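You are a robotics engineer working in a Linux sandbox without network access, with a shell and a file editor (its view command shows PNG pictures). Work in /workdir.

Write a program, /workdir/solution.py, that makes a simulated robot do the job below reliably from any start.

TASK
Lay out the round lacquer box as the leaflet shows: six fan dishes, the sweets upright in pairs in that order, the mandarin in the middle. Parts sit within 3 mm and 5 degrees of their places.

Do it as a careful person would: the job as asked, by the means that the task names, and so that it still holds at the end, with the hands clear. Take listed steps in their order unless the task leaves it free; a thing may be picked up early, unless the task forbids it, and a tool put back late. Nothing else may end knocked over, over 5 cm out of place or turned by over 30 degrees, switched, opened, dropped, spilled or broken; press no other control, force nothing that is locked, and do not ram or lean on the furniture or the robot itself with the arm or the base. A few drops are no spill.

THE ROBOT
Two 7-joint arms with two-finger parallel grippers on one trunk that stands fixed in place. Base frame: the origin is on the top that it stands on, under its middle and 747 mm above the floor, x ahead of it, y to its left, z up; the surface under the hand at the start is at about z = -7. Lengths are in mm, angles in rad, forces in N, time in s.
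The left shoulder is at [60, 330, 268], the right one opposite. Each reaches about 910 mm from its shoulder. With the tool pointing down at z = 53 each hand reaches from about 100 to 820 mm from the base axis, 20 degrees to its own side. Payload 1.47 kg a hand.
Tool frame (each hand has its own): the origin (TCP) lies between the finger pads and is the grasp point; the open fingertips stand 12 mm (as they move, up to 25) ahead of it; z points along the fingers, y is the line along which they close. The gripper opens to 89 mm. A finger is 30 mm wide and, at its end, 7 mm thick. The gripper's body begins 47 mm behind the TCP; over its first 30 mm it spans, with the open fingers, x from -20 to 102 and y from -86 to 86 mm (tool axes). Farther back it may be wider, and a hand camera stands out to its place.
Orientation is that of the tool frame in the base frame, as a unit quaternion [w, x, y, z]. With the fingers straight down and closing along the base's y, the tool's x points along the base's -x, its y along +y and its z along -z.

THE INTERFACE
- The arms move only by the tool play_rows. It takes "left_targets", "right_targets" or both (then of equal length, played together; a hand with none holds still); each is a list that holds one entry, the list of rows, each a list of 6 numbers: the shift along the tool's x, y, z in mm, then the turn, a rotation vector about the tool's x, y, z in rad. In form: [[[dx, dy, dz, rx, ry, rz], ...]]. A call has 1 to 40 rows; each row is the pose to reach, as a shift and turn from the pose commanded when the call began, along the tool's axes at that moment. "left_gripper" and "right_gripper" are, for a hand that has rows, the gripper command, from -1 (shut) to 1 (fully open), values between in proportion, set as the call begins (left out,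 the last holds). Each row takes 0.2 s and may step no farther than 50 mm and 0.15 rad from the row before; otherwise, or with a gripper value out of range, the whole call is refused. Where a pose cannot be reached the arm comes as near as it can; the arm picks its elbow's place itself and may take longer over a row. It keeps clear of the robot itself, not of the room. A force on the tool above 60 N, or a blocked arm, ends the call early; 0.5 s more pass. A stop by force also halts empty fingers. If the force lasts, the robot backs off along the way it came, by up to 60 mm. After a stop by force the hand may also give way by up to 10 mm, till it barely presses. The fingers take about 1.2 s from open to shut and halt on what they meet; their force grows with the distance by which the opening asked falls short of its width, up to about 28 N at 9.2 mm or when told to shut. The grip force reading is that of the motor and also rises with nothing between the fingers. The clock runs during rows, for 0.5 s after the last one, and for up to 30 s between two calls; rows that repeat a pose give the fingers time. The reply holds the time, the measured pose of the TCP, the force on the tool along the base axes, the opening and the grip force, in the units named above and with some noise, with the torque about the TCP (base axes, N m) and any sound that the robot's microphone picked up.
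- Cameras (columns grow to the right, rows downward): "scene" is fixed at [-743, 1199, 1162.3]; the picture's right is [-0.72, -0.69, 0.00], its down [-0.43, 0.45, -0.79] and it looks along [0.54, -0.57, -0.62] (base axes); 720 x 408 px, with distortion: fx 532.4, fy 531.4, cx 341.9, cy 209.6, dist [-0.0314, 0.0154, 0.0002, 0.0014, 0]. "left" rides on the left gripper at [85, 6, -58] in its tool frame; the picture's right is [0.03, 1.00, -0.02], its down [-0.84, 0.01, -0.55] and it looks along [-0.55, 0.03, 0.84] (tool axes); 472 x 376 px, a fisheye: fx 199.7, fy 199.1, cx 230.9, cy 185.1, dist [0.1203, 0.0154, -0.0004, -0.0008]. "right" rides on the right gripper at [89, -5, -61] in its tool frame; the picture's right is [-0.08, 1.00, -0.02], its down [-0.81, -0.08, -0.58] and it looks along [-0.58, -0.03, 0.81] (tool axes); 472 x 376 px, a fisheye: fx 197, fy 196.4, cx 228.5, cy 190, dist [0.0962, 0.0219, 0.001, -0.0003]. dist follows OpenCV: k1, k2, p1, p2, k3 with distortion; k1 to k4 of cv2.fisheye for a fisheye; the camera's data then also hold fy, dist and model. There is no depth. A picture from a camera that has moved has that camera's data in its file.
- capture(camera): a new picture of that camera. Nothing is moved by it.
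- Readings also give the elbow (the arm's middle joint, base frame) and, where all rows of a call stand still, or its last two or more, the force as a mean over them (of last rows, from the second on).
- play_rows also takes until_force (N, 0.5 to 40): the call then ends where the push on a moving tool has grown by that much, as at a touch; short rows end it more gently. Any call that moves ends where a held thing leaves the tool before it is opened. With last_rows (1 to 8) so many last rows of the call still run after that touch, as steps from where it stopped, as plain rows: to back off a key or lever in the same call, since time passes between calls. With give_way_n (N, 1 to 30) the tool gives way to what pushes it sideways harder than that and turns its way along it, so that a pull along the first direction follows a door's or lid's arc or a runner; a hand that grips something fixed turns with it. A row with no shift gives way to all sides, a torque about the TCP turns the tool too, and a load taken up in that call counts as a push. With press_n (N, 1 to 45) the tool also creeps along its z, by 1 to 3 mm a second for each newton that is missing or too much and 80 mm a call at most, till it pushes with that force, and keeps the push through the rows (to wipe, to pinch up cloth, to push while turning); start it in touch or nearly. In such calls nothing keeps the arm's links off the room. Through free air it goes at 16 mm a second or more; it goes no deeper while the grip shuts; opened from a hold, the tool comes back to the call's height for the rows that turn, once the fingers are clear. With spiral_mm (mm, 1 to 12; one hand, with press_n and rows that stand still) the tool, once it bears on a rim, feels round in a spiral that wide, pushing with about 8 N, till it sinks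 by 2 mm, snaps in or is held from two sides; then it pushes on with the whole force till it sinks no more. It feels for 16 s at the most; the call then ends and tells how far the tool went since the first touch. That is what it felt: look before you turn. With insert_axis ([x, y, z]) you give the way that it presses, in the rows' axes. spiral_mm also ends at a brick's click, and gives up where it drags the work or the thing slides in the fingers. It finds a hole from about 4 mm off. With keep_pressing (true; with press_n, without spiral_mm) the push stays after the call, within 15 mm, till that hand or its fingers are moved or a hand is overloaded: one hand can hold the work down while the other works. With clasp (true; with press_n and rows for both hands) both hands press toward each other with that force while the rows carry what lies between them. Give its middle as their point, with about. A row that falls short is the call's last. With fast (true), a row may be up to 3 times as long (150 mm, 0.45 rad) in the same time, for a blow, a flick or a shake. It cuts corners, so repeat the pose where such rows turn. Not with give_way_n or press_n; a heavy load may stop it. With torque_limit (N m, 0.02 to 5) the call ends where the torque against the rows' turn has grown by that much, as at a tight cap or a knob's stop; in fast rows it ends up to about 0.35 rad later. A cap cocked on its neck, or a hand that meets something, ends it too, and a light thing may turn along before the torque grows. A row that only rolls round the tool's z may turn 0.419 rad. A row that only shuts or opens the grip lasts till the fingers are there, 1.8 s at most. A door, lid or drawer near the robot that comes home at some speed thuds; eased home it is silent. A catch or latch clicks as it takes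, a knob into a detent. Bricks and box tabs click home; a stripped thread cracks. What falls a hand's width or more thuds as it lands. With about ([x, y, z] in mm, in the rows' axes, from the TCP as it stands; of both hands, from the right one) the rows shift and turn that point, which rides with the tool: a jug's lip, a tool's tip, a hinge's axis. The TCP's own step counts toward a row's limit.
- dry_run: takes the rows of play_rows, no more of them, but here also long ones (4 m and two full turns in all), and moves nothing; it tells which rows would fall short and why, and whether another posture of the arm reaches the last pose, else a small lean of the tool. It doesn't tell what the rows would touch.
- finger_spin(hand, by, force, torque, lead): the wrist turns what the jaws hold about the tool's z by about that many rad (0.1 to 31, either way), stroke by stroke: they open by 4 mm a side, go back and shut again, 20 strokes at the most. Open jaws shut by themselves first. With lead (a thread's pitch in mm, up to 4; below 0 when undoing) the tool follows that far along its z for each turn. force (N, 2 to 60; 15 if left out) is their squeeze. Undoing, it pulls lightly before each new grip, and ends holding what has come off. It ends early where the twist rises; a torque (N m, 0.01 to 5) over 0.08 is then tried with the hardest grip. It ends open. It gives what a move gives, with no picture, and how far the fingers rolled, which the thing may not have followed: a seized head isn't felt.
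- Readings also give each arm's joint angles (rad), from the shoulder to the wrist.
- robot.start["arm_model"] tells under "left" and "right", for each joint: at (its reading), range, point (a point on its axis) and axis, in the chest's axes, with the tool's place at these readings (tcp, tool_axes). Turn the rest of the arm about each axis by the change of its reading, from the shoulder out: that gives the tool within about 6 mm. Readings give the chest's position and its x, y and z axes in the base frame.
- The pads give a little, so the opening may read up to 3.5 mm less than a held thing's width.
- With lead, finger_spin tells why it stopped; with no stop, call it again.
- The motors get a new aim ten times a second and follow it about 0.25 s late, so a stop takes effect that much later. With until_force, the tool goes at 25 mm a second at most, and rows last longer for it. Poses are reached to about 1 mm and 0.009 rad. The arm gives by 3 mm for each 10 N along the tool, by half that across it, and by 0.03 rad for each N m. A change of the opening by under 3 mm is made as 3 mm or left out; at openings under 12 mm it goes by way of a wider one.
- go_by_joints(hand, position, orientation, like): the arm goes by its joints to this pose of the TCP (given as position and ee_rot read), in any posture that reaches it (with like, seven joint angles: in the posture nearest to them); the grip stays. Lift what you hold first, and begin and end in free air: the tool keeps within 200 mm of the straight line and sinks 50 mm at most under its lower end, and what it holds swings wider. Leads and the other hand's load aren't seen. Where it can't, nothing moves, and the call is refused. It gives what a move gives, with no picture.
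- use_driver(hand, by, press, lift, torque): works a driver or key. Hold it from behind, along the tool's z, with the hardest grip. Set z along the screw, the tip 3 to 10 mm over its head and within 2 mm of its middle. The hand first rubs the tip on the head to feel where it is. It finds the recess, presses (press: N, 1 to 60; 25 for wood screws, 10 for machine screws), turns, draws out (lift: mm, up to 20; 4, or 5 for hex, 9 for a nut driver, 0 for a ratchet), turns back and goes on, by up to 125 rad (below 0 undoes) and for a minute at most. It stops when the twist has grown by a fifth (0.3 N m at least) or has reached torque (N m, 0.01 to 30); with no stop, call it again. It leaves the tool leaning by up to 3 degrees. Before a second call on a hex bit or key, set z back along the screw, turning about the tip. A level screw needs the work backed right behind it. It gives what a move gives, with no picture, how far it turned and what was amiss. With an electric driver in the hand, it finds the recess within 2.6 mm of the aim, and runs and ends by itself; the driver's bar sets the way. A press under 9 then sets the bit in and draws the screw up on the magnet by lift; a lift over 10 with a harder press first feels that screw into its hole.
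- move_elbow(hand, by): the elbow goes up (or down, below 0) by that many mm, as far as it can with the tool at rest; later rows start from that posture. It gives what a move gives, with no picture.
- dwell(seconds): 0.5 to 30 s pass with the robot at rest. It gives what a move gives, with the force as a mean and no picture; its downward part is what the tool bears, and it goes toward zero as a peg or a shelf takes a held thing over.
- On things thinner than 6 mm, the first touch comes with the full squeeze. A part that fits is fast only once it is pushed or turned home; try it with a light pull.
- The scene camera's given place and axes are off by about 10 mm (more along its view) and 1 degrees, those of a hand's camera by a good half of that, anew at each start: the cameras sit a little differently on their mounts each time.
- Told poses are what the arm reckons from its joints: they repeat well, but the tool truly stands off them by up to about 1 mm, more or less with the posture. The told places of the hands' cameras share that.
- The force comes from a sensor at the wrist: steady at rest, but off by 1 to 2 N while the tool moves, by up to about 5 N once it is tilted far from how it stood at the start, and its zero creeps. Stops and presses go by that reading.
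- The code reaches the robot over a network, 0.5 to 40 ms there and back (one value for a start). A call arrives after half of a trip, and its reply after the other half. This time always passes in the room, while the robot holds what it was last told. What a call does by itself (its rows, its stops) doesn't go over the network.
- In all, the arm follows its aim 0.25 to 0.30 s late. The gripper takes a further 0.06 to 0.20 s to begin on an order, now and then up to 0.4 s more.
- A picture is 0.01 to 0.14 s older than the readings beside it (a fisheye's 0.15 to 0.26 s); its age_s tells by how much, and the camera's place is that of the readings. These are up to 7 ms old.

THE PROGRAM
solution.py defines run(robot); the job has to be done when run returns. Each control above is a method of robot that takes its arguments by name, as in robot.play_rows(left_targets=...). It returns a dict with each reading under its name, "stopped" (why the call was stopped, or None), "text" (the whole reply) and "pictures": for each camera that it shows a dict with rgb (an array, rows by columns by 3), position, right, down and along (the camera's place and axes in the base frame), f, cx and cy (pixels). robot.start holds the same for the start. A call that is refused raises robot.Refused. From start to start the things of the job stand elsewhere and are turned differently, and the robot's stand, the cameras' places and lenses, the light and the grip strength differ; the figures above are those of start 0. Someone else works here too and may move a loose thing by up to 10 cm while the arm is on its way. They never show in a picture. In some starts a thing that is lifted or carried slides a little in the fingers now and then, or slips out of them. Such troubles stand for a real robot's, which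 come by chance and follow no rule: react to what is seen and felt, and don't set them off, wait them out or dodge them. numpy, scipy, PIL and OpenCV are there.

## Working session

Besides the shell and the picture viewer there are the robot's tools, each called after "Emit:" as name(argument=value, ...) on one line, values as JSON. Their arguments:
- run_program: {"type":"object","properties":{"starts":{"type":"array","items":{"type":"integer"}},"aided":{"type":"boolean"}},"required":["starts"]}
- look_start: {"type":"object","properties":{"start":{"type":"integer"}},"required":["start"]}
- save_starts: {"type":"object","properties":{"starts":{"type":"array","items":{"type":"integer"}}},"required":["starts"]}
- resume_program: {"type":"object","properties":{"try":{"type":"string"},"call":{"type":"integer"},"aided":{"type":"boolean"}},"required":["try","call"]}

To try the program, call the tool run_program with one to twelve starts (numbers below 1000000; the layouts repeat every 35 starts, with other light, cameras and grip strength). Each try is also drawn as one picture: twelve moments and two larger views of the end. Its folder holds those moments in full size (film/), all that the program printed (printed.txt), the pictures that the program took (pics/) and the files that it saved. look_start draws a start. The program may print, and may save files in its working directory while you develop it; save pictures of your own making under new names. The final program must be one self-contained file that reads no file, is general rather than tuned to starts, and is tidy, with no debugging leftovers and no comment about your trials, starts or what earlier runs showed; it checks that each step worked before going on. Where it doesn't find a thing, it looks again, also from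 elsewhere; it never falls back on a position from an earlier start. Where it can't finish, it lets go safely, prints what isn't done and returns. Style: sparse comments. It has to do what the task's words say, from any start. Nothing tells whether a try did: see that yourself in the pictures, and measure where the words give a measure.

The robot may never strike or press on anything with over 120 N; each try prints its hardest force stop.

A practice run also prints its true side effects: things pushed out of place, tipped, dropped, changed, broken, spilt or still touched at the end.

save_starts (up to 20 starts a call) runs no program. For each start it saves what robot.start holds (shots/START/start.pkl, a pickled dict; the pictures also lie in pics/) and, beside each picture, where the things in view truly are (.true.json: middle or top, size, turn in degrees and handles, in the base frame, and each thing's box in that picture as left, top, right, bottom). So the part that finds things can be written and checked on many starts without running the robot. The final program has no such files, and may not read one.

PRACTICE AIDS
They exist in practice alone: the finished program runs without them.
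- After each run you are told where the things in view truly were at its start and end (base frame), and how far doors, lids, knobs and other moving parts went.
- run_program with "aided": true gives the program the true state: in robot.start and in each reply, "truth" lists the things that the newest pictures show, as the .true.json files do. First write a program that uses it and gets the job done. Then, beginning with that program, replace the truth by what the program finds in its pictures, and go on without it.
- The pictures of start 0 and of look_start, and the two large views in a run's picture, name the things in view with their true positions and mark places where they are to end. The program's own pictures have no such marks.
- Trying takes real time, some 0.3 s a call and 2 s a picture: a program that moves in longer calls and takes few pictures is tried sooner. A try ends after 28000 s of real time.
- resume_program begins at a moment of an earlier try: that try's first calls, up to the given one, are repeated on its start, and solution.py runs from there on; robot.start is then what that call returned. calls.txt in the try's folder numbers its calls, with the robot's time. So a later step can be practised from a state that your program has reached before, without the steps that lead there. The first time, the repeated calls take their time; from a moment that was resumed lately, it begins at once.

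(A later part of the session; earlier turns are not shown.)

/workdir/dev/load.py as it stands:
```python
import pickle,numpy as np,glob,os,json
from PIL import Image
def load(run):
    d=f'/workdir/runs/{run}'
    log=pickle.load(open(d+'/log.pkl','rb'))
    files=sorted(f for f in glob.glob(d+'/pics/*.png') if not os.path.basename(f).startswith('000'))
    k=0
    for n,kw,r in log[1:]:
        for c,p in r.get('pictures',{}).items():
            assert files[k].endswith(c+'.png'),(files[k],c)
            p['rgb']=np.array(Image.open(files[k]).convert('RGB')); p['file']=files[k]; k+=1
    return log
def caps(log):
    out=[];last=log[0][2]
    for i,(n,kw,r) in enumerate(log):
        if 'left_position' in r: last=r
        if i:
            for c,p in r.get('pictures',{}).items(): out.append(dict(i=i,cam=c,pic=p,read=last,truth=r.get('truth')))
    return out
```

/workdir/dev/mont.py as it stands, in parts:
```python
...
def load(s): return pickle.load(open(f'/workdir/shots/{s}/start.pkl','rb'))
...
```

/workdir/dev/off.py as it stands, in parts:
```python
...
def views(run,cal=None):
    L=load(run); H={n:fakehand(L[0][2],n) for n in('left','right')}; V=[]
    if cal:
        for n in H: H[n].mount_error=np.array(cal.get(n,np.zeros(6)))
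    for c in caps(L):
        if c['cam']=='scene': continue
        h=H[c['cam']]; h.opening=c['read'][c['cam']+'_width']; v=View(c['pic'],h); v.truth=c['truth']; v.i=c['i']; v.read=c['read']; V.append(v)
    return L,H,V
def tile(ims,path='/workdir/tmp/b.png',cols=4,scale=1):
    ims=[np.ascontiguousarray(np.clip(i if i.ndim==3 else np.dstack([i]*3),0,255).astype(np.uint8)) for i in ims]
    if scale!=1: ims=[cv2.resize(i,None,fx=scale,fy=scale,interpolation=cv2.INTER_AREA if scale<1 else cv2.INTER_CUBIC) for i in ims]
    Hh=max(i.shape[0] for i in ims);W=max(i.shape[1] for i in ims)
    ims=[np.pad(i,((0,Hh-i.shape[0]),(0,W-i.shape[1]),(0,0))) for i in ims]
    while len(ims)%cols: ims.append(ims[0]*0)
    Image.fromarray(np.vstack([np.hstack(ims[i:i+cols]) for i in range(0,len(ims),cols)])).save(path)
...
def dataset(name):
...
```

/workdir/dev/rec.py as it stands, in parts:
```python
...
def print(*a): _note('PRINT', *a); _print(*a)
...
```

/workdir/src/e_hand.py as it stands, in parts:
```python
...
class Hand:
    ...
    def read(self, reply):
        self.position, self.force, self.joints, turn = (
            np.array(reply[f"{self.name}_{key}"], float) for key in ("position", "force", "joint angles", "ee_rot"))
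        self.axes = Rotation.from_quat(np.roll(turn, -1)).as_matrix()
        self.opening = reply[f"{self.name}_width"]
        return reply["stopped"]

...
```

```bash
cd /workdir && cat src/g_plan.py src/h_job.py
```

```text
TILTS = (0.0, 0.2, 0.35, 0.5, 0.65, 0.85)
HOVER, CARRY = 60.0, 47.0
COST_LIMIT = 14.0


@dataclass(frozen=True, eq=False)
class Grasp:
    """How a part sits in the hand: its foot from the TCP and its yaw, both against the tool's yaw."""
    tilt: float
    offset: np.ndarray
    turn: float
    width: float
    tight: float
    loose: float
    cost: float

    def poses(self, hand, at, yaws):
        return hand.poses(at - turned(self.offset, yaws), yaws, self.tilt)

    def held(self, thing, tcp, yaw):
        return replace(thing, at=tcp + turned(self.offset, yaw), yaw=yaw + self.turn)


@dataclass(eq=False)
class Move:
    cost: float
    hand: Hand
    thing: Thing
    grasp: Grasp
    opening: float
    pick: np.ndarray
    target: Thing
    put: np.ndarray


def round_grasps(thing):
    shape = thing.shape
    width = 2 * shape.radius * thing.scale
    tight, loose = width - shape.squeeze, width + (8 if shape is MANDARIN else 1)
    for tilt in TILTS:
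        for along in (-9,) if tilt > 0.3 else (0,) if shape is MANDARIN else (-7, 0, 7):
            offset = tool_axes(0, tilt) @ [along, 0, tip_ahead(tight) - 4] - thing.scale * shape.grip_height * UP
            yield Grasp(tilt, offset, 0.0, width, tight, loose, 2 * tilt + 10 * excess(tilt - 0.6) + abs(along) / 25)


def dish_grasps(dish, to_box):
    """Across the dish, or else by one wall; on the way to the box, only by what will stand above it."""
    scale, deep = dish.scale, 9.0 if to_box else 13.0
    holds = [([-1.1, 0, DISH_HEIGHT], 0.0, 60.7, deep, 0.0)]
    holds += [(RIM_POINTS[k], bearing(RIM_NORMALS[k]), 5.0, depth, 3.5 if to_box else 2.0)
              for k, depth in ((7, deep), (15, deep), (23, deep), (54, 12.0), (73, 12.0))]
    for point, closing, width, depth, cost in holds:
        for tilt in TILTS:
            slope = max(np.tan(tilt), 1e-6)
            to_middle = (scale * depth * slope - min(30 * np.cos(tilt), scale * depth / slope)) / 2
            on_rim = tool_axes(0, tilt) @ [-15, 0, tip_ahead(scale * width - 2)] + [to_middle, 0, scale * depth]
            for turn in (np.pi / 2 - closing, -np.pi / 2 - closing):
                yield Grasp(tilt, on_rim - scale * turned(point, turn), turn, scale * width, scale * width - 10,
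                            scale * width + 7, cost + 3 * tilt + 15 * excess(slope - depth / 30))


def shortfall(gaps, wanted, leeway):
    return (excess(wanted - gaps.min(-1)) / leeway) ** 2


def stretch(hand, at):
    """How far a place is outside the ring in which a hand can take any roll."""
    return excess(np.abs(span(at - hand.base) - 440) - 190) / 15


def finger_points(opening):
    return np.concatenate(gripper_parts(opening)[:2])


class Planner:
    """Chooses hand, grasp, place and route by one cost: strain on the arm and nearness to anything."""

    def __init__(self, scene, hands):
        self.scene, self.hands = scene, hands
        self.failed = []

    def risk(self, hand, poses, opening, bodies):
        bulk = hand.carried(poses, hand_bulk(opening))
        return (hand.strain(poses) + shortfall(stand_gap(bulk, hand.side), 16, 6) + shortfall(bulk[..., 2], 25, 4)
                + shortfall(nearest_gap(bodies, bulk, 10.0), 10, 3) + np.sqrt(shortfall(self.scene.room.gap(bulk), 20, 12)))

    def finger_risk(self, hand, poses, opening, bodies, wanted, leeway):
        fingers = hand.carried(poses, finger_points(opening))
        return shortfall(np.minimum(nearest_gap(bodies, fingers, wanted), stand_gap(fingers)), wanted, leeway)

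    @staticmethod
    def misgiving(hand, poses, failed):
        """A cost for poses like those that have already failed."""
        return sum(weight * np.exp(-(((poses - pose) / [20, 20, 60, 0.3, 0.1]) ** 2).sum(-1))
                   for other, pose, weight in failed if other is hand)

    def route(self, hand, start, goal, opening, level, load=None, without=None):
        """Waypoints to a goal, at least as high as `level`, turning where there is room to."""
        a, b = hand.to_polar(start), hand.to_polar(goal)
        routes = []
        for lift in (0, 35, 80, 160, 230):
            up, over = (at_height(end, max(end[2], min(level + lift, HIGH))) for end in (a, b))
            routes.append([up, up, over, over])
            for share in (0.0, 0.5, 1.0):
                radius, azimuth = a[:2] + share * (b[:2] - a[:2])
                for via in (np.clip(radius, 280, 560), 260, 380, 500):
                    routes.append([up, np.r_[via, azimuth, up[2:]], np.r_[via, azimuth, over[2:]], over])
        routes = hand.from_polar(np.array([[a, *route, b] for route in routes]))
        points = finger_points(opening)[::8] if load is None else load
        bodies = self.scene.bodies(start[:3], without, 2000)
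        lengths = hand.effort(routes[:, :-1], routes[:, 1:]).sum(1) / 20
        lengths += excess(routes[:, 1, 2] - level) / (300 if load is None else 80)

        def risk(poses):
            low = hand.carried(poses, points)
            gaps = np.minimum(nearest_gap(bodies, low, 5.0), stand_gap(low, hand.side) - 5)
            return (self.risk(hand, poses, opening, []) + shortfall(gaps, 5, 1.5)
                    + np.sqrt(shortfall(self.scene.room.gap(low), 10, 8)))

        at_ends = risk(np.array([start, goal]))
        best, choice = np.inf, 0
        for index in np.argsort(lengths, kind="stable"):
            if lengths[index] < best:
                poses = hand.between(routes[index, :-1], routes[index, 1:], np.linspace(0, 1, 13)[1:]).reshape(-1, 5)
                excused = [cost * (span(poses - end) < 25) for cost, end in zip(at_ends, (start, goal))]
                cost = lengths[index] + excess(risk(poses) - np.maximum(*excused)).max()
                best, choice = min((best, choice), (cost, index))
        return list(routes[choice, 1:])

    def carry_route(self, hand, thing, grasp, start, put):
        level = CARRY * thing.scale - grasp.offset[2]
        outline = RIM_POINTS[::3] * [1, 1, 0] if thing.kind == "dish" else thing.shape.radius * CIRCLE[::6]
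        load = (grasp.offset + thing.scale * turned(outline, grasp.turn)) @ tool_axes(0, grasp.tilt)
        start = at_height(start, max(level, start[2]))
        return [start] + self.route(hand, start, at_height(put, level), grasp.width, level, load, thing)

    def viewpoints(self, at, height, turn, current):
        """A hand and two of its poses, rolled apart, from which its camera looks down on a place."""
        options = []
        for hand in self.hands:
            yaws = turn + np.linspace(0, 2 * np.pi, 16, endpoint=False)
            ideal = hand.poses(at * [1, 1, 0] + height * UP - tool_axes(yaws, 0.3) @ hand.mount[0], yaws, 0.3)
            polar = hand.to_polar(ideal)
            polar[:, 0] = np.clip(polar[:, 0], 230, 640)
            poses = hand.from_polar(polar)
            costs = self.risk(hand, poses, FULLY_OPEN, []) + span(poses - ideal) / 60 + 0.5 * (hand is not current)
            apart = np.abs(poses[:, None, 3] - poses[:, 3])
            pairs = costs[:, None] + costs + np.abs(apart - 2.0) / 2 + np.abs(poses[:, None, 3] - hand.pose[3]) / 20
            options.append((pairs.min(), hand, poses[list(np.unravel_index(pairs.argmin(), pairs.shape))]))
        return min(options, key=lambda option: option[0])[1:]

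    def picks(self, hand, thing, grasp, yaws):
        """The poses at which a part can be taken, with the best opening for each and its cost."""
        poses, bodies = grasp.poses(hand, thing.at, yaws), self.scene.bodies(thing.at, thing)
        openings = grasp.width + np.array([14, 8, 3])
        costs = np.array([self.finger_risk(hand, poses, opening, bodies, wanted, 1.2) + cost
                          for opening, wanted, cost in zip(openings, (3.0, 2.5, 0.5), (0, 0.4, 4))])
        cost = costs.min(0) + self.risk(hand, poses, openings[0], bodies) + self.misgiving(hand, poses, self.failed)
        return poses, openings[costs.argmin(0)], cost

    def puts(self, hand, thing, grasp, target):
        """The poses at which a part can be set down, and their costs."""
        bodies = self.scene.bodies(target.at, thing)
        yaws, inward = np.radians(np.arange(0, 360, 30)), np.zeros(12)
        if target.place and thing.kind == "dish":
            yaws, inward = np.array([target.yaw - grasp.turn]), np.zeros(1)
        elif target.place:
            askew, flip, inward = lattice(np.radians(np.arange(-25, 26, 5)), [-1, 1], [0, 0.6, 1.2]).reshape(-1, 3).T
            yaws = target.yaw + flip * np.pi / 2 + askew
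        poses = grasp.poses(hand, target.at - inward[:, None] * unit(target.yaw), yaws)
        cost = self.risk(hand, poses, grasp.loose, bodies) + self.misgiving(hand, poses, self.failed) + 0.7 * inward ** 2
        return poses, cost + self.finger_risk(hand, poses, grasp.loose, bodies, 1.0, 0.8)

    def spare_places(self, thing, targets):
        """Free spots, on the table or for a sweet on the tray, from where some hand can go on to the box."""
        scene, spots = self.scene, level_grid(0, step=12).reshape(-1, 3)
        room = {"dish": 75, "mandarin": 50}.get(thing.kind, 30)
        if thing.kind in SWEETS:
            gaps = np.where(scene.tray_gap(spots) < 0, scene.set_gap(spots, thing), 0)
        else:
            gaps = np.min([scene.set_gap(spots, thing), scene.tray_gap(spots) - 60, stand_gap(spots), scene.room.gap(spots)], 0)

        onward = np.min([stretch(hand, spots) + min(stretch(hand, target.at) for target in targets)
                         for hand in self.hands], 0)
        costs = onward + excess(room - gaps) + span(spots - thing.at) / 200 + 99 * (span(spots - thing.at) < 25)
        places = []
        while len(places) < 5 and gaps[costs.argmin()] > room - 6:
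            spot = spots[costs.argmin()]
            places.append(replace(thing, at=spot + scene.floor(spot) * UP, place=None))
            costs[span(spots - spot) < 50] = np.inf
        return places

    def moves(self, things, targets, current):
        moves = []
        for hand, thing in product(self.hands, things):
            is_dish = thing.kind == "dish"
            for grasp in dish_grasps(thing, targets[0].place) if is_dish else round_grasps(thing):
                yaws = np.array([thing.yaw - grasp.turn]) if is_dish else np.radians(np.arange(0, 360, 7.5))
                yaws = yaws[hand.strain(grasp.poses(hand, thing.at, yaws)) < COST_LIMIT]
                if not len(yaws) or grasp.cost > COST_LIMIT:
                    continue
                picks, openings, pick_costs = self.picks(hand, thing, grasp, yaws)
                pick_costs += grasp.cost + 0.3 * (hand is not current) + np.abs(picks[:, 3] - hand.pose[3]) / 25
                for target in targets if pick_costs.min() < COST_LIMIT else []:
                    puts, put_costs = self.puts(hand, thing, grasp, target)
                    costs = pick_costs[:, None] + put_costs + hand.effort(picks[:, None], puts) / 80
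                    moves += [Move(costs[k].min(), hand, thing, grasp, openings[k], picks[k], target, puts[costs[k].argmin()])
                              for k in np.argsort(costs.min(1))[:8]]
        return [move for move in moves if move.cost < COST_LIMIT]

    def reachable(self, moves):
        """The cheapest of the moves that the arm can make from where it is, or None."""
        refused = []
        for _ in range(min(len(moves), 14)):
            move = min(moves, key=lambda m: m.cost + np.sum(self.misgiving(m.hand, np.array([m.pick, m.put]), refused)))
            moves.remove(move)
            hand, hover = move.hand, raised(move.pick, HOVER)
            path = self.route(hand, hand.pose, hover, move.opening, hover[2]) + [move.pick]
            short = hand.out_of_reach(path + self.carry_route(hand, move.thing, move.grasp, move.pick, move.put) + [move.put])
            if short is None:
                return move
            refused.append((hand, min((move.pick, move.put), key=lambda pose: span(pose - short)), 6.0))
        return None

    def plan(self, things, targets, current):
        """A move that brings one of the parts to a target, or else to a handier spot."""
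        awkward = [min(stretch(hand, target.at) for hand in self.hands) for target in targets]
        if max(awkward) > 3:
            targets = [targets[np.argmax(awkward)]]
        move = self.reachable(self.moves(things, targets, current))
        for thing in things if move is None else []:
            spares = self.spare_places(thing, targets)
            move = move or (self.reachable(self.moves([thing], spares, current)) if spares else None)
        return move


ATTEMPTS = 10


class Job:
    def __init__(self, robot):
        self.robot = robot
        self.hands = [Hand(robot, "right"), Hand(robot, "left")]
        self.scene = Scene()
        self.planner = Planner(self.scene, self.hands)
        self.hand = self.hands[0]
        self.holding = None
        self.last_seen = {}

    def use(self, hand):
        if hand is not self.hand:
            self.go(self.hand.rest)
        self.hand = hand

    def go(self, goal):
        hand = self.hand
        hand.follow(self.planner.route(hand, hand.pose, goal, hand.opening, min(goal[2], 90)))

    def open_to(self, opening):
        if abs(opening - self.hand.opening) > 2:
            self.hand.open_to(opening)

    # Finding things

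    def survey(self, turn=0.0):
        """Pictures of the whole table from high up. Both hands start and end high up."""
        views = []
        for hand in self.hands:
            for outward in (-0.85 + turn, 0.1 + turn, 1.1):
                hand.follow([hand.overhead(outward)])
                views.append(hand.look())
        return views

    def inspect(self, at, height, turn=0.0):
        hand, poses = self.planner.viewpoints(at, height, turn, self.hand)
        self.use(hand)
        views = []
        for pose in poses:
            self.go(pose)
            views.append(hand.look())
        return views

    def calibrate(self, hand):
        """Find how the hand's camera sits by looking at the box all round, and the table's height by touch."""
        self.use(hand)
        box, views = self.scene.box, []
        radius, azimuth = span(box.at - hand.base), bearing(box.at - hand.base)
        for height, roll, tilt in ((180, 2.8, 0.25), (100, 0.8, 0), (100, 2.3, 0), (100, 3.9, 0), (100, 5.5, 0), (170, 4.6, 0.3)):
            self.go(hand.from_polar(np.array([np.clip(radius, 280, 640), azimuth, height, roll, tilt])))
            views.append(hand.look())
        for scale in (1.0, 1.06, 0.94):
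            at = find_box(views, scale)
            error, box, _ = fit_mount(views, np.zeros(6), Box(box.at if at is None else at, -np.pi / 2, scale), 6, (18, 12, 8, 4))
            box.yaw = box_yaw(views, box)
            error, box, share = fit_mount(views, error, box, 6, (3, 2))
            if share > 0.65:
                break
        else:
            raise Trouble("the box could not be measured")
        hand.mount_error, table = error, self.feel_table(box) if radius < 680 else self.hands[0].table
        hand.table, box.at[2] = table, 0.0
        hand.mount_error, self.scene.box, _ = fit_mount(views, error, box, 0.02, (3, 2, 2))
        self.scene.box.yaw = wrapped(self.scene.box.yaw + np.pi / 2, SIXTH) - np.pi / 2

    def feel_table(self, box):
        """The table's height in the base frame, from a light touch on the floor of the box."""
        hand, opening = self.hand, 24.0
        out = unit(bearing(box.at - hand.base))
        spot = box.at + out * np.clip(215 - span(box.at - hand.base), 0, 14)
        reach = BOX_FLOOR * box.scale + tip_ahead(opening)
        touch = np.r_[spot + reach * UP, np.pi, 0]
        self.go(raised(touch, 70))
        self.open_to(opening)
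        hand.follow([raised(touch, 22)])
        above = hand.lower(raised(touch, 4), 3.0)
        above = above if above > 2 else hand.lower(raised(touch, -6), 0.6)
        table = hand.position[2] - reach
        hand.follow([raised(touch, 70)])
        if abs(table - hand.table - box.at[2]) > 4.5:
            raise Trouble("the box was not felt where it was seen")
        return table

    def prepare(self):
        scene = self.scene
        for attempt in range(4):
            for hand in self.hands:
                hand.follow([at_height(hand.pose, HIGH), hand.rest])
            views = self.survey(0.1 * attempt)
            at = find_box(views)
            if at is None:
                continue
            scene.box = Box(at, -np.pi / 2, 1.0)
            for hand in self.hands:
                hand.wood = wood_chroma([view for view in views if view.hand is hand], scene.box)
            scene.room = Room(views, scene.covered)
            try:
                for hand in self.hands:
                    self.calibrate(hand)
                break
            except Trouble as trouble:
                print(f"Looking again: {trouble}")
        else:
            raise Trouble("the box was not found")
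        for view in views:
            view.correct(view.hand.mount_error)
        scene.detect(views, "dish", scene.box.at, 700)
        self.find_tray(views)
        scene.detect(views, "mandarin", scene.box.at, 700)
        scene.room = Room(views, scene.covered)

    def find_tray(self, views):
        """Look closely where small round things crowd most."""
        scene = self.scene
        found = find_rounds(views, SWEETS[:3], scene.box.scale, scene.box.at, 500, lambda at: TRAY_FLOOR,
                            lambda points: np.minimum(scene.set_gap(points), stand_gap(points + 20 * UP)) > 20)
        spots = np.array([fits[0].at for fits in found[:16]])
        if len(spots):
            near = span(spots[:, None] - spots) < 170
            crowd = spots[near[near.sum(1).argmax()]]
            middle = (crowd.min(0) + crowd.max(0)) / 2
            scene.detect(self.inspect(middle, 240), SWEETS[0], middle, 210)
            if len(scene.unseen(SWEETS)) < 6:
                scene.outline_tray()

    def search(self, kind, attempt):
        """Look for a part where it was last seen, then over the whole table."""
        scene = self.scene
        if kind in self.last_seen:
            at = self.last_seen.pop(kind)
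            scene.detect(self.inspect(at, 220 + 15 * attempt, attempt), kind, at, 170)
        if not scene.loose(kind):
            self.go(self.hand.rest)
            views = self.survey(0.1 * (attempt % 4))
            if kind in SWEETS:
                self.find_tray(views)
            if not scene.loose(kind):
                scene.detect(views, kind, scene.box.at, 550 if kind in SWEETS else 750)

    def refind_box(self):
        scene, at = self.scene, self.scene.box.at
        for attempt in range(3):
            views = self.inspect(at, 230, attempt)
            if self.locate_box(views):
                return
        raise Trouble("the box was lost from sight")

    def locate_box(self, views, held=()):
        """Fit the box, also if it has been moved; its cells keep their numbers."""
        scene = self.scene
        if scene.track_box(views, held):
            return True
        at, before = find_box(views, scene.box.scale), scene.box
        if at is not None:
            scene.move_box(replace(before, at=at))
            scene.move_box(fit_box(views, scene.box, scene.dishes_in_box(), held, (10, 6, 4))[0])
            scene.move_box(replace(scene.box, yaw=box_yaw(views, scene.box, scene.dishes_in_box())))
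            if scene.track_box(views, held):
                return True
            scene.move_box(before)
        return False

    # Moving things

    def take(self, move):
        """Look at the part, grip it and lift it. False if the move has to be planned anew."""
        scene, hand, thing, grasp = self.scene, move.hand, move.thing, move.grasp
        self.use(hand)
        self.go(raised(move.pick, HOVER))
        self.open_to(move.opening)
        views, was = [hand.look()], replace(thing)
        if not scene.track(views, thing):
            self.lose(thing)
            raise Trouble(f"the {thing.kind} is not where it was")
        for other in scene.bodies(thing.at, thing, 75)[1:]:
            scene.track(views, other)
        yaws = np.array([hand.yaw(move.pick) + thing.yaw - was.yaw])
        (pick,), (opening,), (cost,) = self.planner.picks(hand, thing, grasp, yaws)
        if span(thing.at - was.at) > 8 or cost > move.cost + 2:
            return False
        hand.follow([raised(pick, 30)])
        self.open_to(opening)
        if hand.lower(pick, 2.5) > 2:
            self.planner.failed.append((hand, pick, 5.0))
            raise Trouble(f"the fingers met something beside the {thing.kind}")
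        self.holding = replace(move, pick=pick)
        hand.open_to(grasp.tight)
        if thing.kind == "dish" and not -4.5 < hand.opening - grasp.width < 3:
            self.planner.failed.append((hand, pick, 3.0))
            raise Trouble("the dish is not squarely in the fingers")
        return True

    def lose(self, thing, at=None):
        self.scene.things.remove(thing)
        self.last_seen[thing.kind] = thing.at if at is None else at

    def in_hand(self, view, thing, grasp):
        """The part as it now sits between the fingers, or None if it is not there."""
        yaw = bearing(view.tool_axes[:, 1]) - np.pi / 2
        expected = grasp.held(thing, view.tool, yaw)
        if thing.kind == "dish":
            held, share, _ = fit_dish([view], expected)
            if share < 0.6:
                held, share, _ = fit_dish([view], expected, height_spread=2.0, lean_spread=0.05)
        else:
            held, share = fit_round([view], expected)
            held.at = expected.at + unit(yaw) * (unit(yaw) @ (held.at - expected.at))
            share *= colour_misfit([view], held, self.scene.white) < 6
        return held if share > 0.45 else None

    def regrasped(self, grasp, view, held, trust=1.0):
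        yaw = bearing(view.tool_axes[:, 1]) - np.pi / 2
        offset = turned(held.at - view.tool, -yaw)
        return replace(grasp, offset=grasp.offset + trust * (offset - grasp.offset), turn=held.yaw - yaw)

    def carry(self, move):
        """Bring the part over its target. Returns the grasp and the pose to set it down at, as they now are."""
        scene, planner, hand, thing = self.scene, self.planner, move.hand, move.thing
        grasp, target, put = move.grasp, move.target, move.put
        for _ in range(5):
            stopped = None
            for goal in planner.carry_route(hand, thing, grasp, hand.pose, put):
                stopped = stopped or (hand.effort(hand.pose, goal) > 0.005 and hand.move(goal, 30.0))
            view = hand.look()
            held = self.in_hand(view, thing, grasp)
            if held is None:
                self.lose(thing, view.tool)
                raise Trouble(f"the {thing.kind} is not in the fingers")
            grasp = self.regrasped(grasp, view, held, 1.0 if thing.kind == "dish" else 0.5)
            if stopped:
                continue
            was = target
            if target.place is not None:
                if not self.locate_box([view], [held]):
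                    raise Trouble("the box is not where it was")
                target = scene.target(target.place)
            puts, costs = planner.puts(hand, thing, grasp, target)
            before, put = put, puts[np.argmin(costs + np.abs(puts[:, 3] - put[3]))]
            if costs.min() > COST_LIMIT + 5:
                break
            if span(target.at - was.at) < 8 and abs(put[3] - before[3]) < 0.3:
                return grasp, target, put
        raise Trouble(f"the {thing.kind} could not be brought to its place")

    def seat_dish(self, put, target):
        """Lower a dish into its cell, trying a little aside where it catches on an edge."""
        hand = self.hand
        hand.follow([at_height(put, hand.pose[2])], 15.0)
        if hand.lower(raised(put, 16), 3.0) > 2:
            raise Trouble("something is in the way of the dish")
        for aside in ([0, 0], [0, 1.1], [0, -1.1], [1.3, 0], [-1.3, 0], [1.3, 1.1], [-1.3, -1.1], [1.3, -1.1], [-1.3, 1.1]):
            goal = put + np.r_[turned(np.r_[aside, 0], target.yaw), 0, 0]
            hand.follow([at_height(hand.pose, goal[2] + 16), raised(goal, 16)], 15.0)
            if hand.lower(raised(goal, -1.5), 1.5) < 4.5:
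                return
        raise Trouble("the dish does not go into its cell")

    def stand_round(self, thing, grasp, put):
        """Stand a sweet or the mandarin on its floor, and shift it if it has slid in the fingers."""
        hand = self.hand
        foot = grasp.held(thing, put[:3], hand.yaw(put)).at
        hand.follow([at_height(put, hand.pose[2])], 15.0)
        for _ in range(3):
            above = hand.lower(raised(put, -0.4), 2.0)
            view = hand.look()
            held = self.in_hand(view, thing, grasp)
            if held is None or above < 2.5 and span(held.at - foot) < 0.9:
                break
            grasp = self.regrasped(grasp, view, held)
            put = grasp.poses(hand, foot, hand.yaw(put))
            hand.follow([raised(hand.pose, 2), raised(put, above + 2)], 5.0)
        if above > 6:
            raise Trouble(f"something is in the way of the {thing.kind}")
        return grasp

    def set_down(self, move):
        hand, thing = move.hand, move.thing
        grasp, target, put = self.carry(move)
        if thing.kind == "dish":
            self.seat_dish(put, target)
        else:
            grasp = self.stand_round(thing, grasp, put)
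        hand.open_to(grasp.loose)
        self.holding, left = None, grasp.held(thing, hand.pose[:3], hand.yaw(hand.pose))
        thing.at, thing.yaw, thing.place = np.r_[left.at[:2], target.at[2]], left.yaw, target.place
        hand.follow([raised(hand.pose, 14)], 4.0)
        hand.follow([raised(put, HOVER)])
        if thing.place is not None:
            self.open_to(FULLY_OPEN if thing.kind == "dish" else grasp.width + 14)
            self.check([hand.look()], [thing])

    def check(self, views, things):
        self.scene.track_box(views)
        for thing in things:
            if not self.scene.track(views, thing):
                self.lose(thing)

    def miss(self, key):
        """How far the part at a place is off, in mm; a dish's turn counts 3 mm to 5 degrees."""
        thing, target = self.scene.placed(key), self.scene.target(key)
        if thing is None:
            return np.inf
        turn = np.degrees(abs(wrapped(thing.yaw - target.yaw))) if thing.kind == "dish" else 0
        return max(span(thing.at - target.at), 0.6 * turn)

    def let_go(self):
        """Put whatever is held back where it came from, or else down, and draw the hand up."""
        hand, move, self.holding = self.hand, self.holding, None
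        if move and move.thing in self.scene.things:
            with suppress(Trouble):
                if span(hand.pose - move.pick) > 3:
                    hand.follow(self.planner.carry_route(hand, move.thing, move.grasp, hand.pose, move.pick), 30.0)
            hand.lower(at_height(hand.pose, move.pick[2] - 0.5), 2.5)
            if np.linalg.norm((hand.pose - move.pick)[:3]) > 5:
                self.lose(move.thing, hand.pose[:3])
        if move:
            hand.open_to(max(move.grasp.loose, hand.opening + 5))
        hand.move(at_height(hand.pose, max(hand.pose[2], 90)), 15.0)

    def fill(self, kind, count, tolerance=2.3):
        """Work until so many places of this kind hold their part."""
        scene = self.scene
        for attempt in range(ATTEMPTS):
            wrong = [key for key in PLACES[kind] if self.miss(key) > min(tolerance + 0.2 * attempt, 2.9)]
            if len(PLACES[kind]) - len(wrong) >= count:
                return
            try:
                askew = [scene.placed(key) for key in wrong if scene.placed(key)][:1]
                if kind in self.last_seen or not askew and not scene.loose(kind):
                    self.search(kind, attempt)
                things, keys = (askew, [askew[0].place]) if askew else (scene.loose(kind), wrong)
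                move = self.planner.plan(things, [scene.target(key) for key in keys], self.hand)
                if move is None:
                    self.straighten()
                elif self.take(move):
                    self.set_down(move)
            except (Trouble, self.robot.Refused) as trouble:
                print(f"Trying again: {trouble}")
                self.let_go()
        raise Trouble(f"a {kind} could not be placed")

    def straighten(self):
        self.go(self.hand.rest)
        for hand in self.hands:
            hand.straighten()

    def lay_out(self):
        self.prepare()
        for kind, keys in PLACES.items():
            for count in range(len(keys)):
                self.fill(kind, count + 1)
        self.check(self.inspect(self.scene.box.at, 190), list(self.scene.things))


def run(robot):
    job = Job(robot)
    try:
        job.lay_out()
    except (Trouble, robot.Refused) as trouble:
        print(f"Giving up: {trouble}")
        job.let_go()
    job.go(job.hand.rest)
```

```bash
cd /workdir && cat dev/rec.py && cat nt && cat dev/off.py && cat dev/dump.py && cat dev/replay.py && ls dev tmp data runs shots | head -150
```

```text
# ---- development recorder (not part of the final program) ----
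import pickle as _pickle, traceback as _tb, time as _time
np.set_printoptions(precision=1, suppress=True, linewidth=200)
_NOTES = []
class _Rec:
    def __init__(s, robot):
        s._r = robot; s.start = robot.start; s.Refused = robot.Refused; s.log = [('start', {}, robot.start)]; s.pics = 0; s.real = 0
    def __getattr__(s, name):
        f = getattr(s._r, name)
        def call(**k):
            t = _time.time()
            try: r = f(**k)
            except s._r.Refused as e:
                s.log.append((name, k, {'refused': str(e)})); raise
            s.real += _time.time() - t
            s.pics += len(r.get('pictures', {})); s.log.append((name, k, r)); return r
        return call
def _note(*a): _NOTES.append(f'{len(_REC.log)-1}/p{_REC.pics} ' + ' '.join(f'{x:.2f}' if isinstance(x, float) else str(x) for x in a))
def _true(kind, at, hand):
    T = next((r['truth'] for n, k, r in _REC.log[::-1] if n == 'capture' and r.get('truth')), [])
    T = [t for t in T if kind.split()[0] in t['name'] and 'centre' in t]
    if not T: return None
    t = min(T, key=lambda t: span(np.array(t['centre']) - at)); p = np.r_[t['centre'][:2], t['foot_top_z'][0] - hand.table]; y = np.radians(t['yaw'])
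    if kind == 'dish': y += np.pi / 2; p = p + 2.85 * t['size'][0] / 106.4 * unit(y)
    return p, y, t['tilt']
def _err(th, hand):
    kind = getattr(th, 'kind', 'lacquer'); t = _true(kind, th.at, hand)
    if t is None: return ''
    y = f' {np.degrees(wrapped(th.yaw - t[1], SIXTH if kind == "lacquer" else 2 * np.pi)):.1f}deg' if kind in ('dish', 'lacquer') else ''
    return f'E{th.at - t[0]}{y}' + (f' TILT{t[2]}' if t[2] else '')
def _wrap(owner, name, after):
    f = owner[name] if isinstance(owner, dict) else getattr(owner, name)
    def g(*a, **k):
        r = f(*a, **k); after(r, *a, **k); return r
    owner.__setitem__(name, g) if isinstance(owner, dict) else setattr(owner, name, g)
_S = {}
_wrap(globals(), 'fit_outline', lambda r, *a, **k: _S.update(share=float(r[1])))
_wrap(globals(), 'fit_dish', lambda r, *a, **k: _S.update(col=float(np.degrees(r[2]))))
_wrap(globals(), 'colour_misfit', lambda r, *a, **k: _S.update(col=float(r)))
_wrap(globals(), 'fit_mount', lambda r, v, *a, **k: _note('mount', v[0].hand.name, r[0][:3], np.degrees(r[0][3:]), _err(r[1], v[0].hand), f's{r[1].scale:.4f}', float(r[2]), 'table', float(v[0].hand.table)))
_wrap(Scene, 'track', lambda r, s, v, t: _note(' track', t.kind[:5], bool(r), _S['share'], _S['col'], _err(t, v[0].hand)))
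_wrap(Scene, 'track_box', lambda r, s, v, *a: _note(' box', bool(r), _S['share'], _err(s.box, v[0].hand)))
_wrap(Scene, 'detect', lambda r, s, v, kind, *a: _note('detect', kind, a, 'unseen', ''.join(k[0] for k in s.unseen(PLACES)), [f'{t.kind[0]}{t.belief:.2f}{_err(t, v[0].hand) or t.at}' for t in s.things if t.place is None and (t.kind == kind or kind in SWEETS and t.kind in SWEETS)]))
_wrap(Job, 'in_hand', lambda r, s, v, t, g: _note(' in_hand', _S['share'], _S['col'], r and (v.tool_axes.T @ (r.at - g.held(t, v.tool, bearing(v.tool_axes[:, 1]) - np.pi / 2).at)), r and _err(r, v.hand)))
_wrap(Hand, 'lower', lambda r, h, *a: _note(' lower', float(r), h.force, _REC.log[-1][2]['stopped'] and _REC.log[-1][2]['stopped'][:30]))
_wrap(Hand, 'move', lambda r, h, *a, **k: r and not k and _note(' STOP', r, h.force))
_wrap(Hand, 'out_of_reach', lambda r, h, p: r is not None and _note(' dry', r, _REC.log[-1][2]['text'][:150]))
_wrap(Hand, 'open_to', lambda r, h, o: _JOB[0].holding and _note(' grip', float(o), h.opening, _REC.log[-1][2][h.name + '_finger_force'], h.force))
_wrap(Planner, 'plan', lambda m, *a: _note('PLAN', *([m.thing.kind, m.hand.name, float(m.cost), m.pick, m.target.place, m.put, m.grasp.offset, float(m.opening - m.grasp.width), 'j3', m.hand.joints[2]] if m else [None])))
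_wrap(Job, 'check', lambda r, s, v, T: _note(' MISS', [round(float(s.miss(t.place)), 1) for t in T if t.place is not None]))
_JOB = []
_wrap(Job, '__init__', lambda r, s, robot: _JOB.insert(0, s))
_print = print
def print(*a): _note('PRINT', *a); _print(*a)
_run = run
def run(robot):
    global _REC
    _REC = rec = _Rec(robot); t = _time.time(); _NOTES.clear()
    try: _run(rec)
    except Exception:
        print(_tb.format_exc()[-900:])
    finally:
        _print(f'calls {len(rec.log)} pics {rec.pics} real {_time.time() - t:.0f} s, robot {rec.real:.0f} s')
        if type(robot).__name__ != 'Replay':
            for n, k, r in rec.log[1:]:
                for p in r.get('pictures', {}).values(): p['rgb'] = None
            _pickle.dump(rec.log, open('log.pkl', 'wb')); open('notes.txt', 'w').write('\n'.join(_NOTES) + '\n')
#!/bin/bash
# nt RUN FROM TO : notes between two calls, shortened
awk -F/ -v a=${2:-0} -v b=${3:-99999} '$1+0>=a && $1+0<=b && $1+0>0' runs/$1/notes.txt | sed -E 's/stopped in row ([0-9]+) \((left|right) hand\):?/stop\1/; s/ +/ /g; s/\[ /[/g; s/ \]/]/g' | cut -c1-${W:-170}
# offline harness: loads src modules and builds Views from logs
import sys,glob,pickle,types; sys.path.insert(0,'/workdir/dev')
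from load import *
from PIL import Image
for _f in sorted(glob.glob('/workdir/src/*.py')): exec(compile(open(_f).read(),_f,'exec'),globals())
np.set_printoptions(precision=2,suppress=True,linewidth=190)
def fakehand(start,name):
    q=start[name+'_ee_rot']; R=Rotation.from_quat([*q[1:],q[0]]).as_matrix(); p,A=camera_place(start['pictures'][name])
    return types.SimpleNamespace(name=name,mount=(R.T@(p-start[name+'_position']),R.T@A),mount_error=np.zeros(6),opening=88.7,base=np.array([60,330 if name=='left' else -330,0.]),wood=np.zeros(2),table=-5.0)
def views(run,cal=None):
    L=load(run); H={n:fakehand(L[0][2],n) for n in('left','right')}; V=[]
    if cal:
        for n in H: H[n].mount_error=np.array(cal.get(n,np.zeros(6)))
    for c in caps(L):
        if c['cam']=='scene': continue
        h=H[c['cam']]; h.opening=c['read'][c['cam']+'_width']; v=View(c['pic'],h); v.truth=c['truth']; v.i=c['i']; v.read=c['read']; V.append(v)
    return L,H,V
def tile(ims,path='/workdir/tmp/b.png',cols=4,scale=1):
    ims=[np.ascontiguousarray(np.clip(i if i.ndim==3 else np.dstack([i]*3),0,255).astype(np.uint8)) for i in ims]
    if scale!=1: ims=[cv2.resize(i,None,fx=scale,fy=scale,interpolation=cv2.INTER_AREA if scale<1 else cv2.INTER_CUBIC) for i in ims]
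    Hh=max(i.shape[0] for i in ims);W=max(i.shape[1] for i in ims)
    ims=[np.pad(i,((0,Hh-i.shape[0]),(0,W-i.shape[1]),(0,0))) for i in ims]
    while len(ims)%cols: ims.append(ims[0]*0)
    Image.fromarray(np.vstack([np.hstack(ims[i:i+cols]) for i in range(0,len(ims),cols)])).save(path)
def cal011(s):
    c=pickle.load(open('/workdir/tmp/cal.pkl','rb')); return {n:c[s,n][:6] for n in('left','right') if (s,n) in c}
def setup011(s):
    c=pickle.load(open('/workdir/tmp/cal2.pkl','rb')); L,H,V=views(f'011_start{s}',{n:c[s,n][:6] for n in('left','right') if (s,n) in c})
    x=c.get((s,'left'),c[s,'right']); B=Box(x[6:9],x[9],x[10])
    for n in H: H[n].wood=wood_chroma([v for v in V if v.hand.name==n],B)
    S=[v for n in H for v in [w for w in V if w.hand.name==n][:3]]
    return L,H,V,S,B
def truths(V,key):
    out=[]
    for v in V:
        for t in v.truth or []:
            if any(k in t['name'] for k in key) and 'centre' in t and not any(o['name']==t['name'] and np.hypot(*(np.array(o['centre'])-t['centre'])[:2])<5 for o in out): out.append(t)
    return out
def dish_truth(t):
    s=t['size'][0]/106.4; yaw=np.radians(t['yaw']+90); return Thing('dish',np.r_[t['centre'][:2],t['foot_top_z'][0]]+(DISH_MIDDLE-79.3)*s*unit(yaw),yaw)
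def obj(d):
    if d is None: return None
    d=dict(d); return globals()[d.pop('cls')](**d)
def dataset(name):
    D=pickle.load(open(f'/workdir/data/{name}.pkl','rb')); L=load(name); H={n:types.SimpleNamespace(**h) for n,h in D['hands'].items()}; V=[]
    for v in D['views']:
        h=H[v['hand']]; h.opening=v['opening']; r=L[v['i']][2]; w=View(r['pictures'][h.name],h); w.truth=r.get('truth'); w.i=v['i']; V.append(w)
    for k in('hand','track','box','detect'):
        for e in D[k]:
            e['n']=e['v'][0]+1; e['v']=[V[i] for i in e['v']]
            for f in('was','now','box'):
                if f in e: e[f]=obj(e[f])
            for f in('past','things','held'):
                if f in e: e[f]=[obj(x) for x in e[f]]
        D[k]=[types.SimpleNamespace(**e) for e in D[k]]
    D['views']=V; D['log']=L; D['hands']=H
    return types.SimpleNamespace(**D)
def overlay(v,pts,crop=None,zoom=3,colors=((0,255,0),(255,0,255),(0,200,255)),mask=True):
    im=v.rgb*(0.6+0.4*v.unhidden[...,None]) if mask else v.rgb
    im=cv2.resize(im,None,fx=zoom,fy=zoom,interpolation=cv2.INTER_CUBIC); P=[]
    for p,c in zip(pts,colors):
        q=(v.pixels(p)+0.5)*zoom-0.5; P.append(q)
        for x,y in q: cv2.circle(im,(int(round(x)),int(round(y))),1,c,-1)
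    if crop:
        c=(P[0].min(0)+P[0].max(0))/2; w,h=crop if isinstance(crop,tuple) else (crop,crop)
        im=cv2.getRectSubPix(np.clip(im,0,255).astype(np.uint8),(w,h),(float(c[0]),float(c[1])))
    return im
def sil(t,v): return t.at+silhouette(t,v)[0] if t.kind!='dish' else t.at+t.scale*turned(RIM_POINTS,t.yaw)
# dump.py RUN : replays the run's own solution.py and stores what the fits were given
import sys,pickle,copy,types,re
sys.path.insert(0,'/workdir/dev'); from load import *
name=sys.argv[1]
exec(compile(open(f'/workdir/runs/{name}/solution.py').read(),'sol','exec'))
src=open('/workdir/dev/replay.py').read()
exec(src[src.index('class End'):src.index("if __name__")])
D=dict(hand=[],track=[],box=[],detect=[],grip=[])
def d(t): return None if t is None else dict(vars(t),cls=type(t).__name__,at=t.at.copy())
ix=lambda V:[VIEWS.index(v) for v in V]
def before(owner,n,fn):
    f=getattr(owner,n)
    def g(*a,**k):
        e=fn(*a,**k); r=f(*a,**k); e and e(r); return r
    setattr(owner,n,g)
def tr(s,V,t,*a):
    e=dict(v=ix(V),was=d(t),past=[d(b) for b in s.bodies(t.at,t,130)],true=_true(t.kind,t.at,V[0].hand),white=s.white,box=d(s.box),id=id(t)); D['track'].append(e)
    return lambda r:e.update(now=d(t),ok=r)
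def bx(s,V,held=()):
    e=dict(v=ix(V),was=d(s.box),things=[d(b) for b in s.bodies(s.box.at) if isinstance(b,Thing)],held=[d(h) for h in held],true=_true('lacquer',s.box.at,V[0].hand)); D['box'].append(e)
    return lambda r:e.update(now=d(s.box),ok=r)
def ih(s,v,t,g,*a):
    x=g.held(t,v.tool,bearing(v.tool_axes[:,1])-np.pi/2)
    e=dict(v=ix([v]),was=d(x),grasp=vars(g),grip=D['grip'][-1],past=[d(b) for b in s.scene.bodies(x.at,t,130)],true=_true(t.kind,x.at,v.hand),white=s.scene.white); D['hand'].append(e)
    return lambda r:e.update(now=d(r))
def dt(s,V,kind,around,reach): D['detect'].append(dict(v=ix(V),kind=kind,around=around,reach=reach,box=d(s.box),things=[d(t) for t in s.things],white=s.white))
def op(h,o):
    m=_JOB[0].holding
    if m and o==m.grasp.tight: return lambda r:D['grip'].append(dict(tcp=h.position-h.table*UP,axes=h.axes,thing=d(m.thing),width=h.opening,force=_REC.log[-1][2][h.name+'_finger_force']))
before(Scene,'track',tr); before(Scene,'track_box',bx); before(Job,'in_hand',ih); before(Scene,'detect',dt); before(Hand,'open_to',op)
_wrap(Hand,'look',lambda r,h:setattr(r,'i',_REC._r.i))
_print=lambda *a:0
J=replay(name)
D['views']=[dict(i=v.i,hand=v.hand.name,opening=v.opening) for v in VIEWS]
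D['hands']={h.name:{k:getattr(h,k) for k in('name','mount','mount_error','table','wood','base','side')} for h in J.hands}
pickle.dump(D,open(f'/workdir/data/{name}.pkl','wb')); sys.stdout.write(f"{name} {len(VIEWS)} views {len(D['track'])} tracks\n")
# exec this; replay(run, upto) runs the current sources against a recorded log and returns the Job
import sys,glob; sys.path.insert(0,'/workdir/dev')
exec(open('/workdir/dev/off.py').read())
exec(compile(open('/workdir/dev/rec.py').read(),'rec','exec'))
class End(BaseException): pass
class Replay:
    class Refused(Exception): pass
    def __init__(s,log,upto): s.log=log; s.start=log[0][2]; s.i=0; s.upto=upto or len(log)-1
    def __getattr__(s,name):
        def call(**k):
            # captures are matched in order; other calls take the next of their kind before the next capture
            j=s.i+1
            while j<=s.upto and s.log[j][0]!=name and (name=='capture' or s.log[j][0]!='capture'): j+=1
            if j>s.upto: raise End()
            if s.log[j][0]!=name:
                if name=='dry_run': return {'text':'every row'}
                return dict(next(r for n,_,r in s.log[s.i::-1] if 'left_position' in r),stopped=None)
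            s.i=j; r=s.log[j][2]
            if 'refused' in r: raise s.Refused(r['refused'])
            return r
        return call
VIEWS=[]
_wrap(Hand,'look',lambda r,h: VIEWS.append(r))
def replay(name,upto=None):
    VIEWS.clear()
    try: run(Replay(load(name),upto))
    except End: pass
    return _JOB[0]
if __name__=='__main__' and len(sys.argv)>1 and sys.argv[0].endswith('replay.py'):
    replay(sys.argv[1],int(sys.argv[2]) if len(sys.argv)>2 else None); _print('\n'.join(_NOTES))
data:
015_start0.pkl
015_start12.pkl
015_start16.pkl

dev:
base0.py
cam.py
collect1.py
core0.py
dump.py
exp2.py
kin0.py
load.py
mont.py
off.py
rec.py
replay.py
stats.py
view.py

runs:
002_start1
004_start0
005_start0
006_start0
007_start0
008_start0
009_start0
010_start0
011_start0
011_start1
011_start15
011_start19
011_start7
011_start9
012_start0
013_start0
014_start0
015_start0
015_start12
015_start16

shots:
0
1
10
11
12
13
14
15
16
17
18
19
2
20
21
22
23
24
25
26
27
28
29
3
30
31
32
33
34
4
5
6
7
8
9

tmp:
a.png
a.py
b.png
c.py
cal.pkl
cal2.pkl
chain.py
clr.py
d.py
dz.py
m.py
m0.png
m1.png
m2.png
p.py
p1.txt
p2.txt
prof.py
r.py
s.py
st.py
t.py
v.py
v2.py
```

View /workdir/start0/pics/000_scene.png

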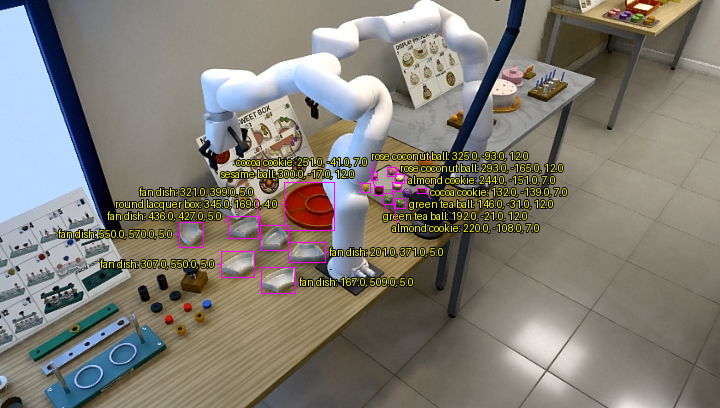

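```bash
cd /workdir && cat > tmp/a.py <<'E'
exec(open('/workdir/dev/off.py').read())
D=dataset('015_start12')
tile([v.rgb for v in D.views[:6]],cols=3)
for v in D.views[:6]: print(v.position, v.hand.name)
E
python tmp/a.py; cat shots/12/pics/000_scene.true.json | python -c "
import json,sys
for t in json.load(sys.stdin): print(t)
" 2>&1 | cut -c1-250 | head -30; ls shots/12 shots/12/pics; ls runs/015_start12
```

```text
[374.8   30.44 401.43] right
[ 535.7  -377.09  401.32] right
[ 277.39 -755.84  401.03] right
[365.   -26.35 398.  ] left
[527.31 371.37 398.01] left
[278.36 744.8  399.21] left
time_s
things
shots/12:
pics
start.pkl

shots/12/pics:
000_left.json
000_left.png
000_left.true.json
000_right.json
000_right.png
000_right.true.json
000_scene.json
000_scene.png
000_scene.true.json
calls.txt
film
film.png
log.pkl
notes.txt
pics
printed.txt
solution.py
```

View /workdir/tmp/b.png

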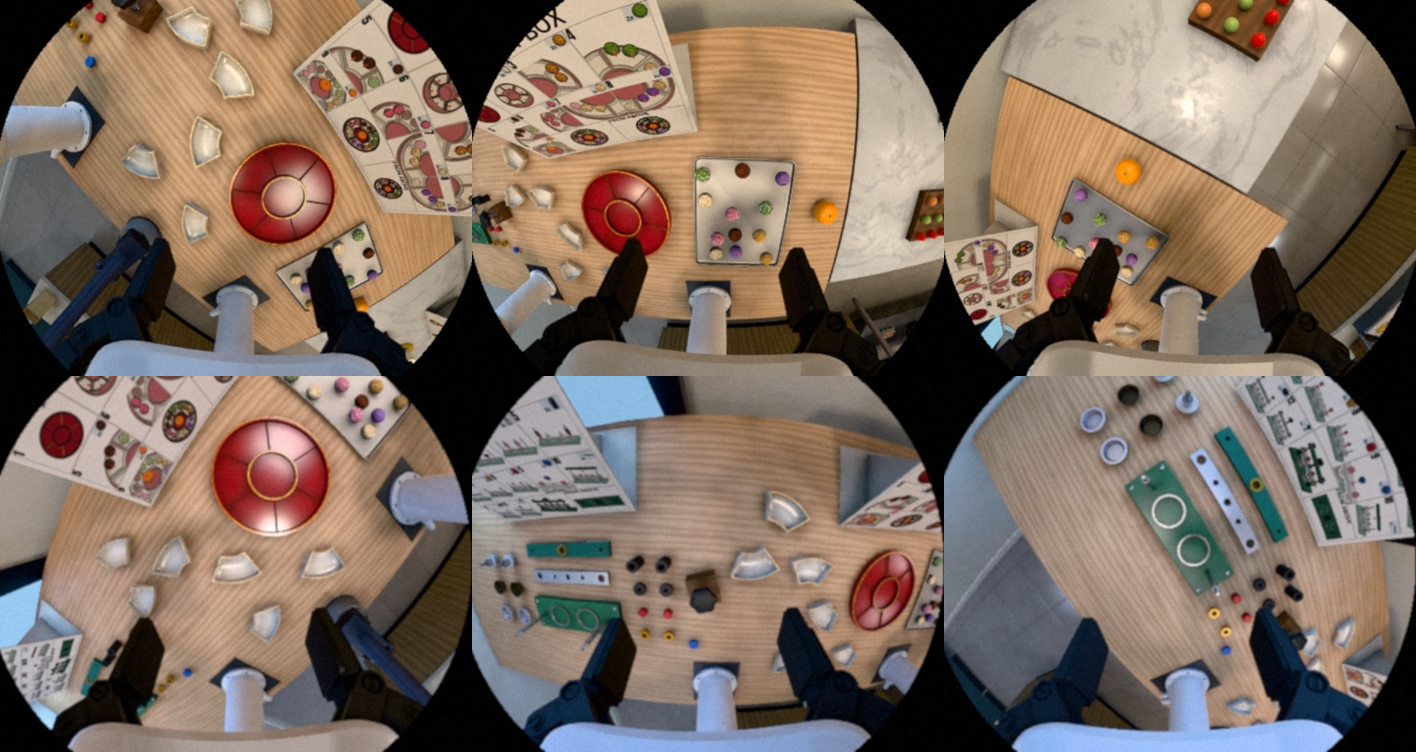

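```bash
cd /workdir && python - <<'E'
import json,collections
names=collections.Counter()
for s in range(35):
    for c in('scene','left','right'):
        for t in json.load(open(f'shots/{s}/pics/000_{c}.true.json'))['things']: names[t['name']]+=1
print(names)
E
cat > tmp/a.py <<'E'
exec(open('/workdir/dev/off.py').read())
ims=[np.array(Image.open(f'/workdir/shots/{s}/pics/000_scene.png').convert('RGB'))[20:340,60:560] for s in (1,2,3,5,6,8,10,11,13)]
tile(ims,cols=3)
E
python tmp/a.py
```

```text
Counter({'fan dish': 630, 'green tea ball': 210, 'cocoa cookie': 210, 'rose coconut ball': 210, 'sesame ball': 207, 'almond cookie': 108, 'round lacquer box': 105})
```

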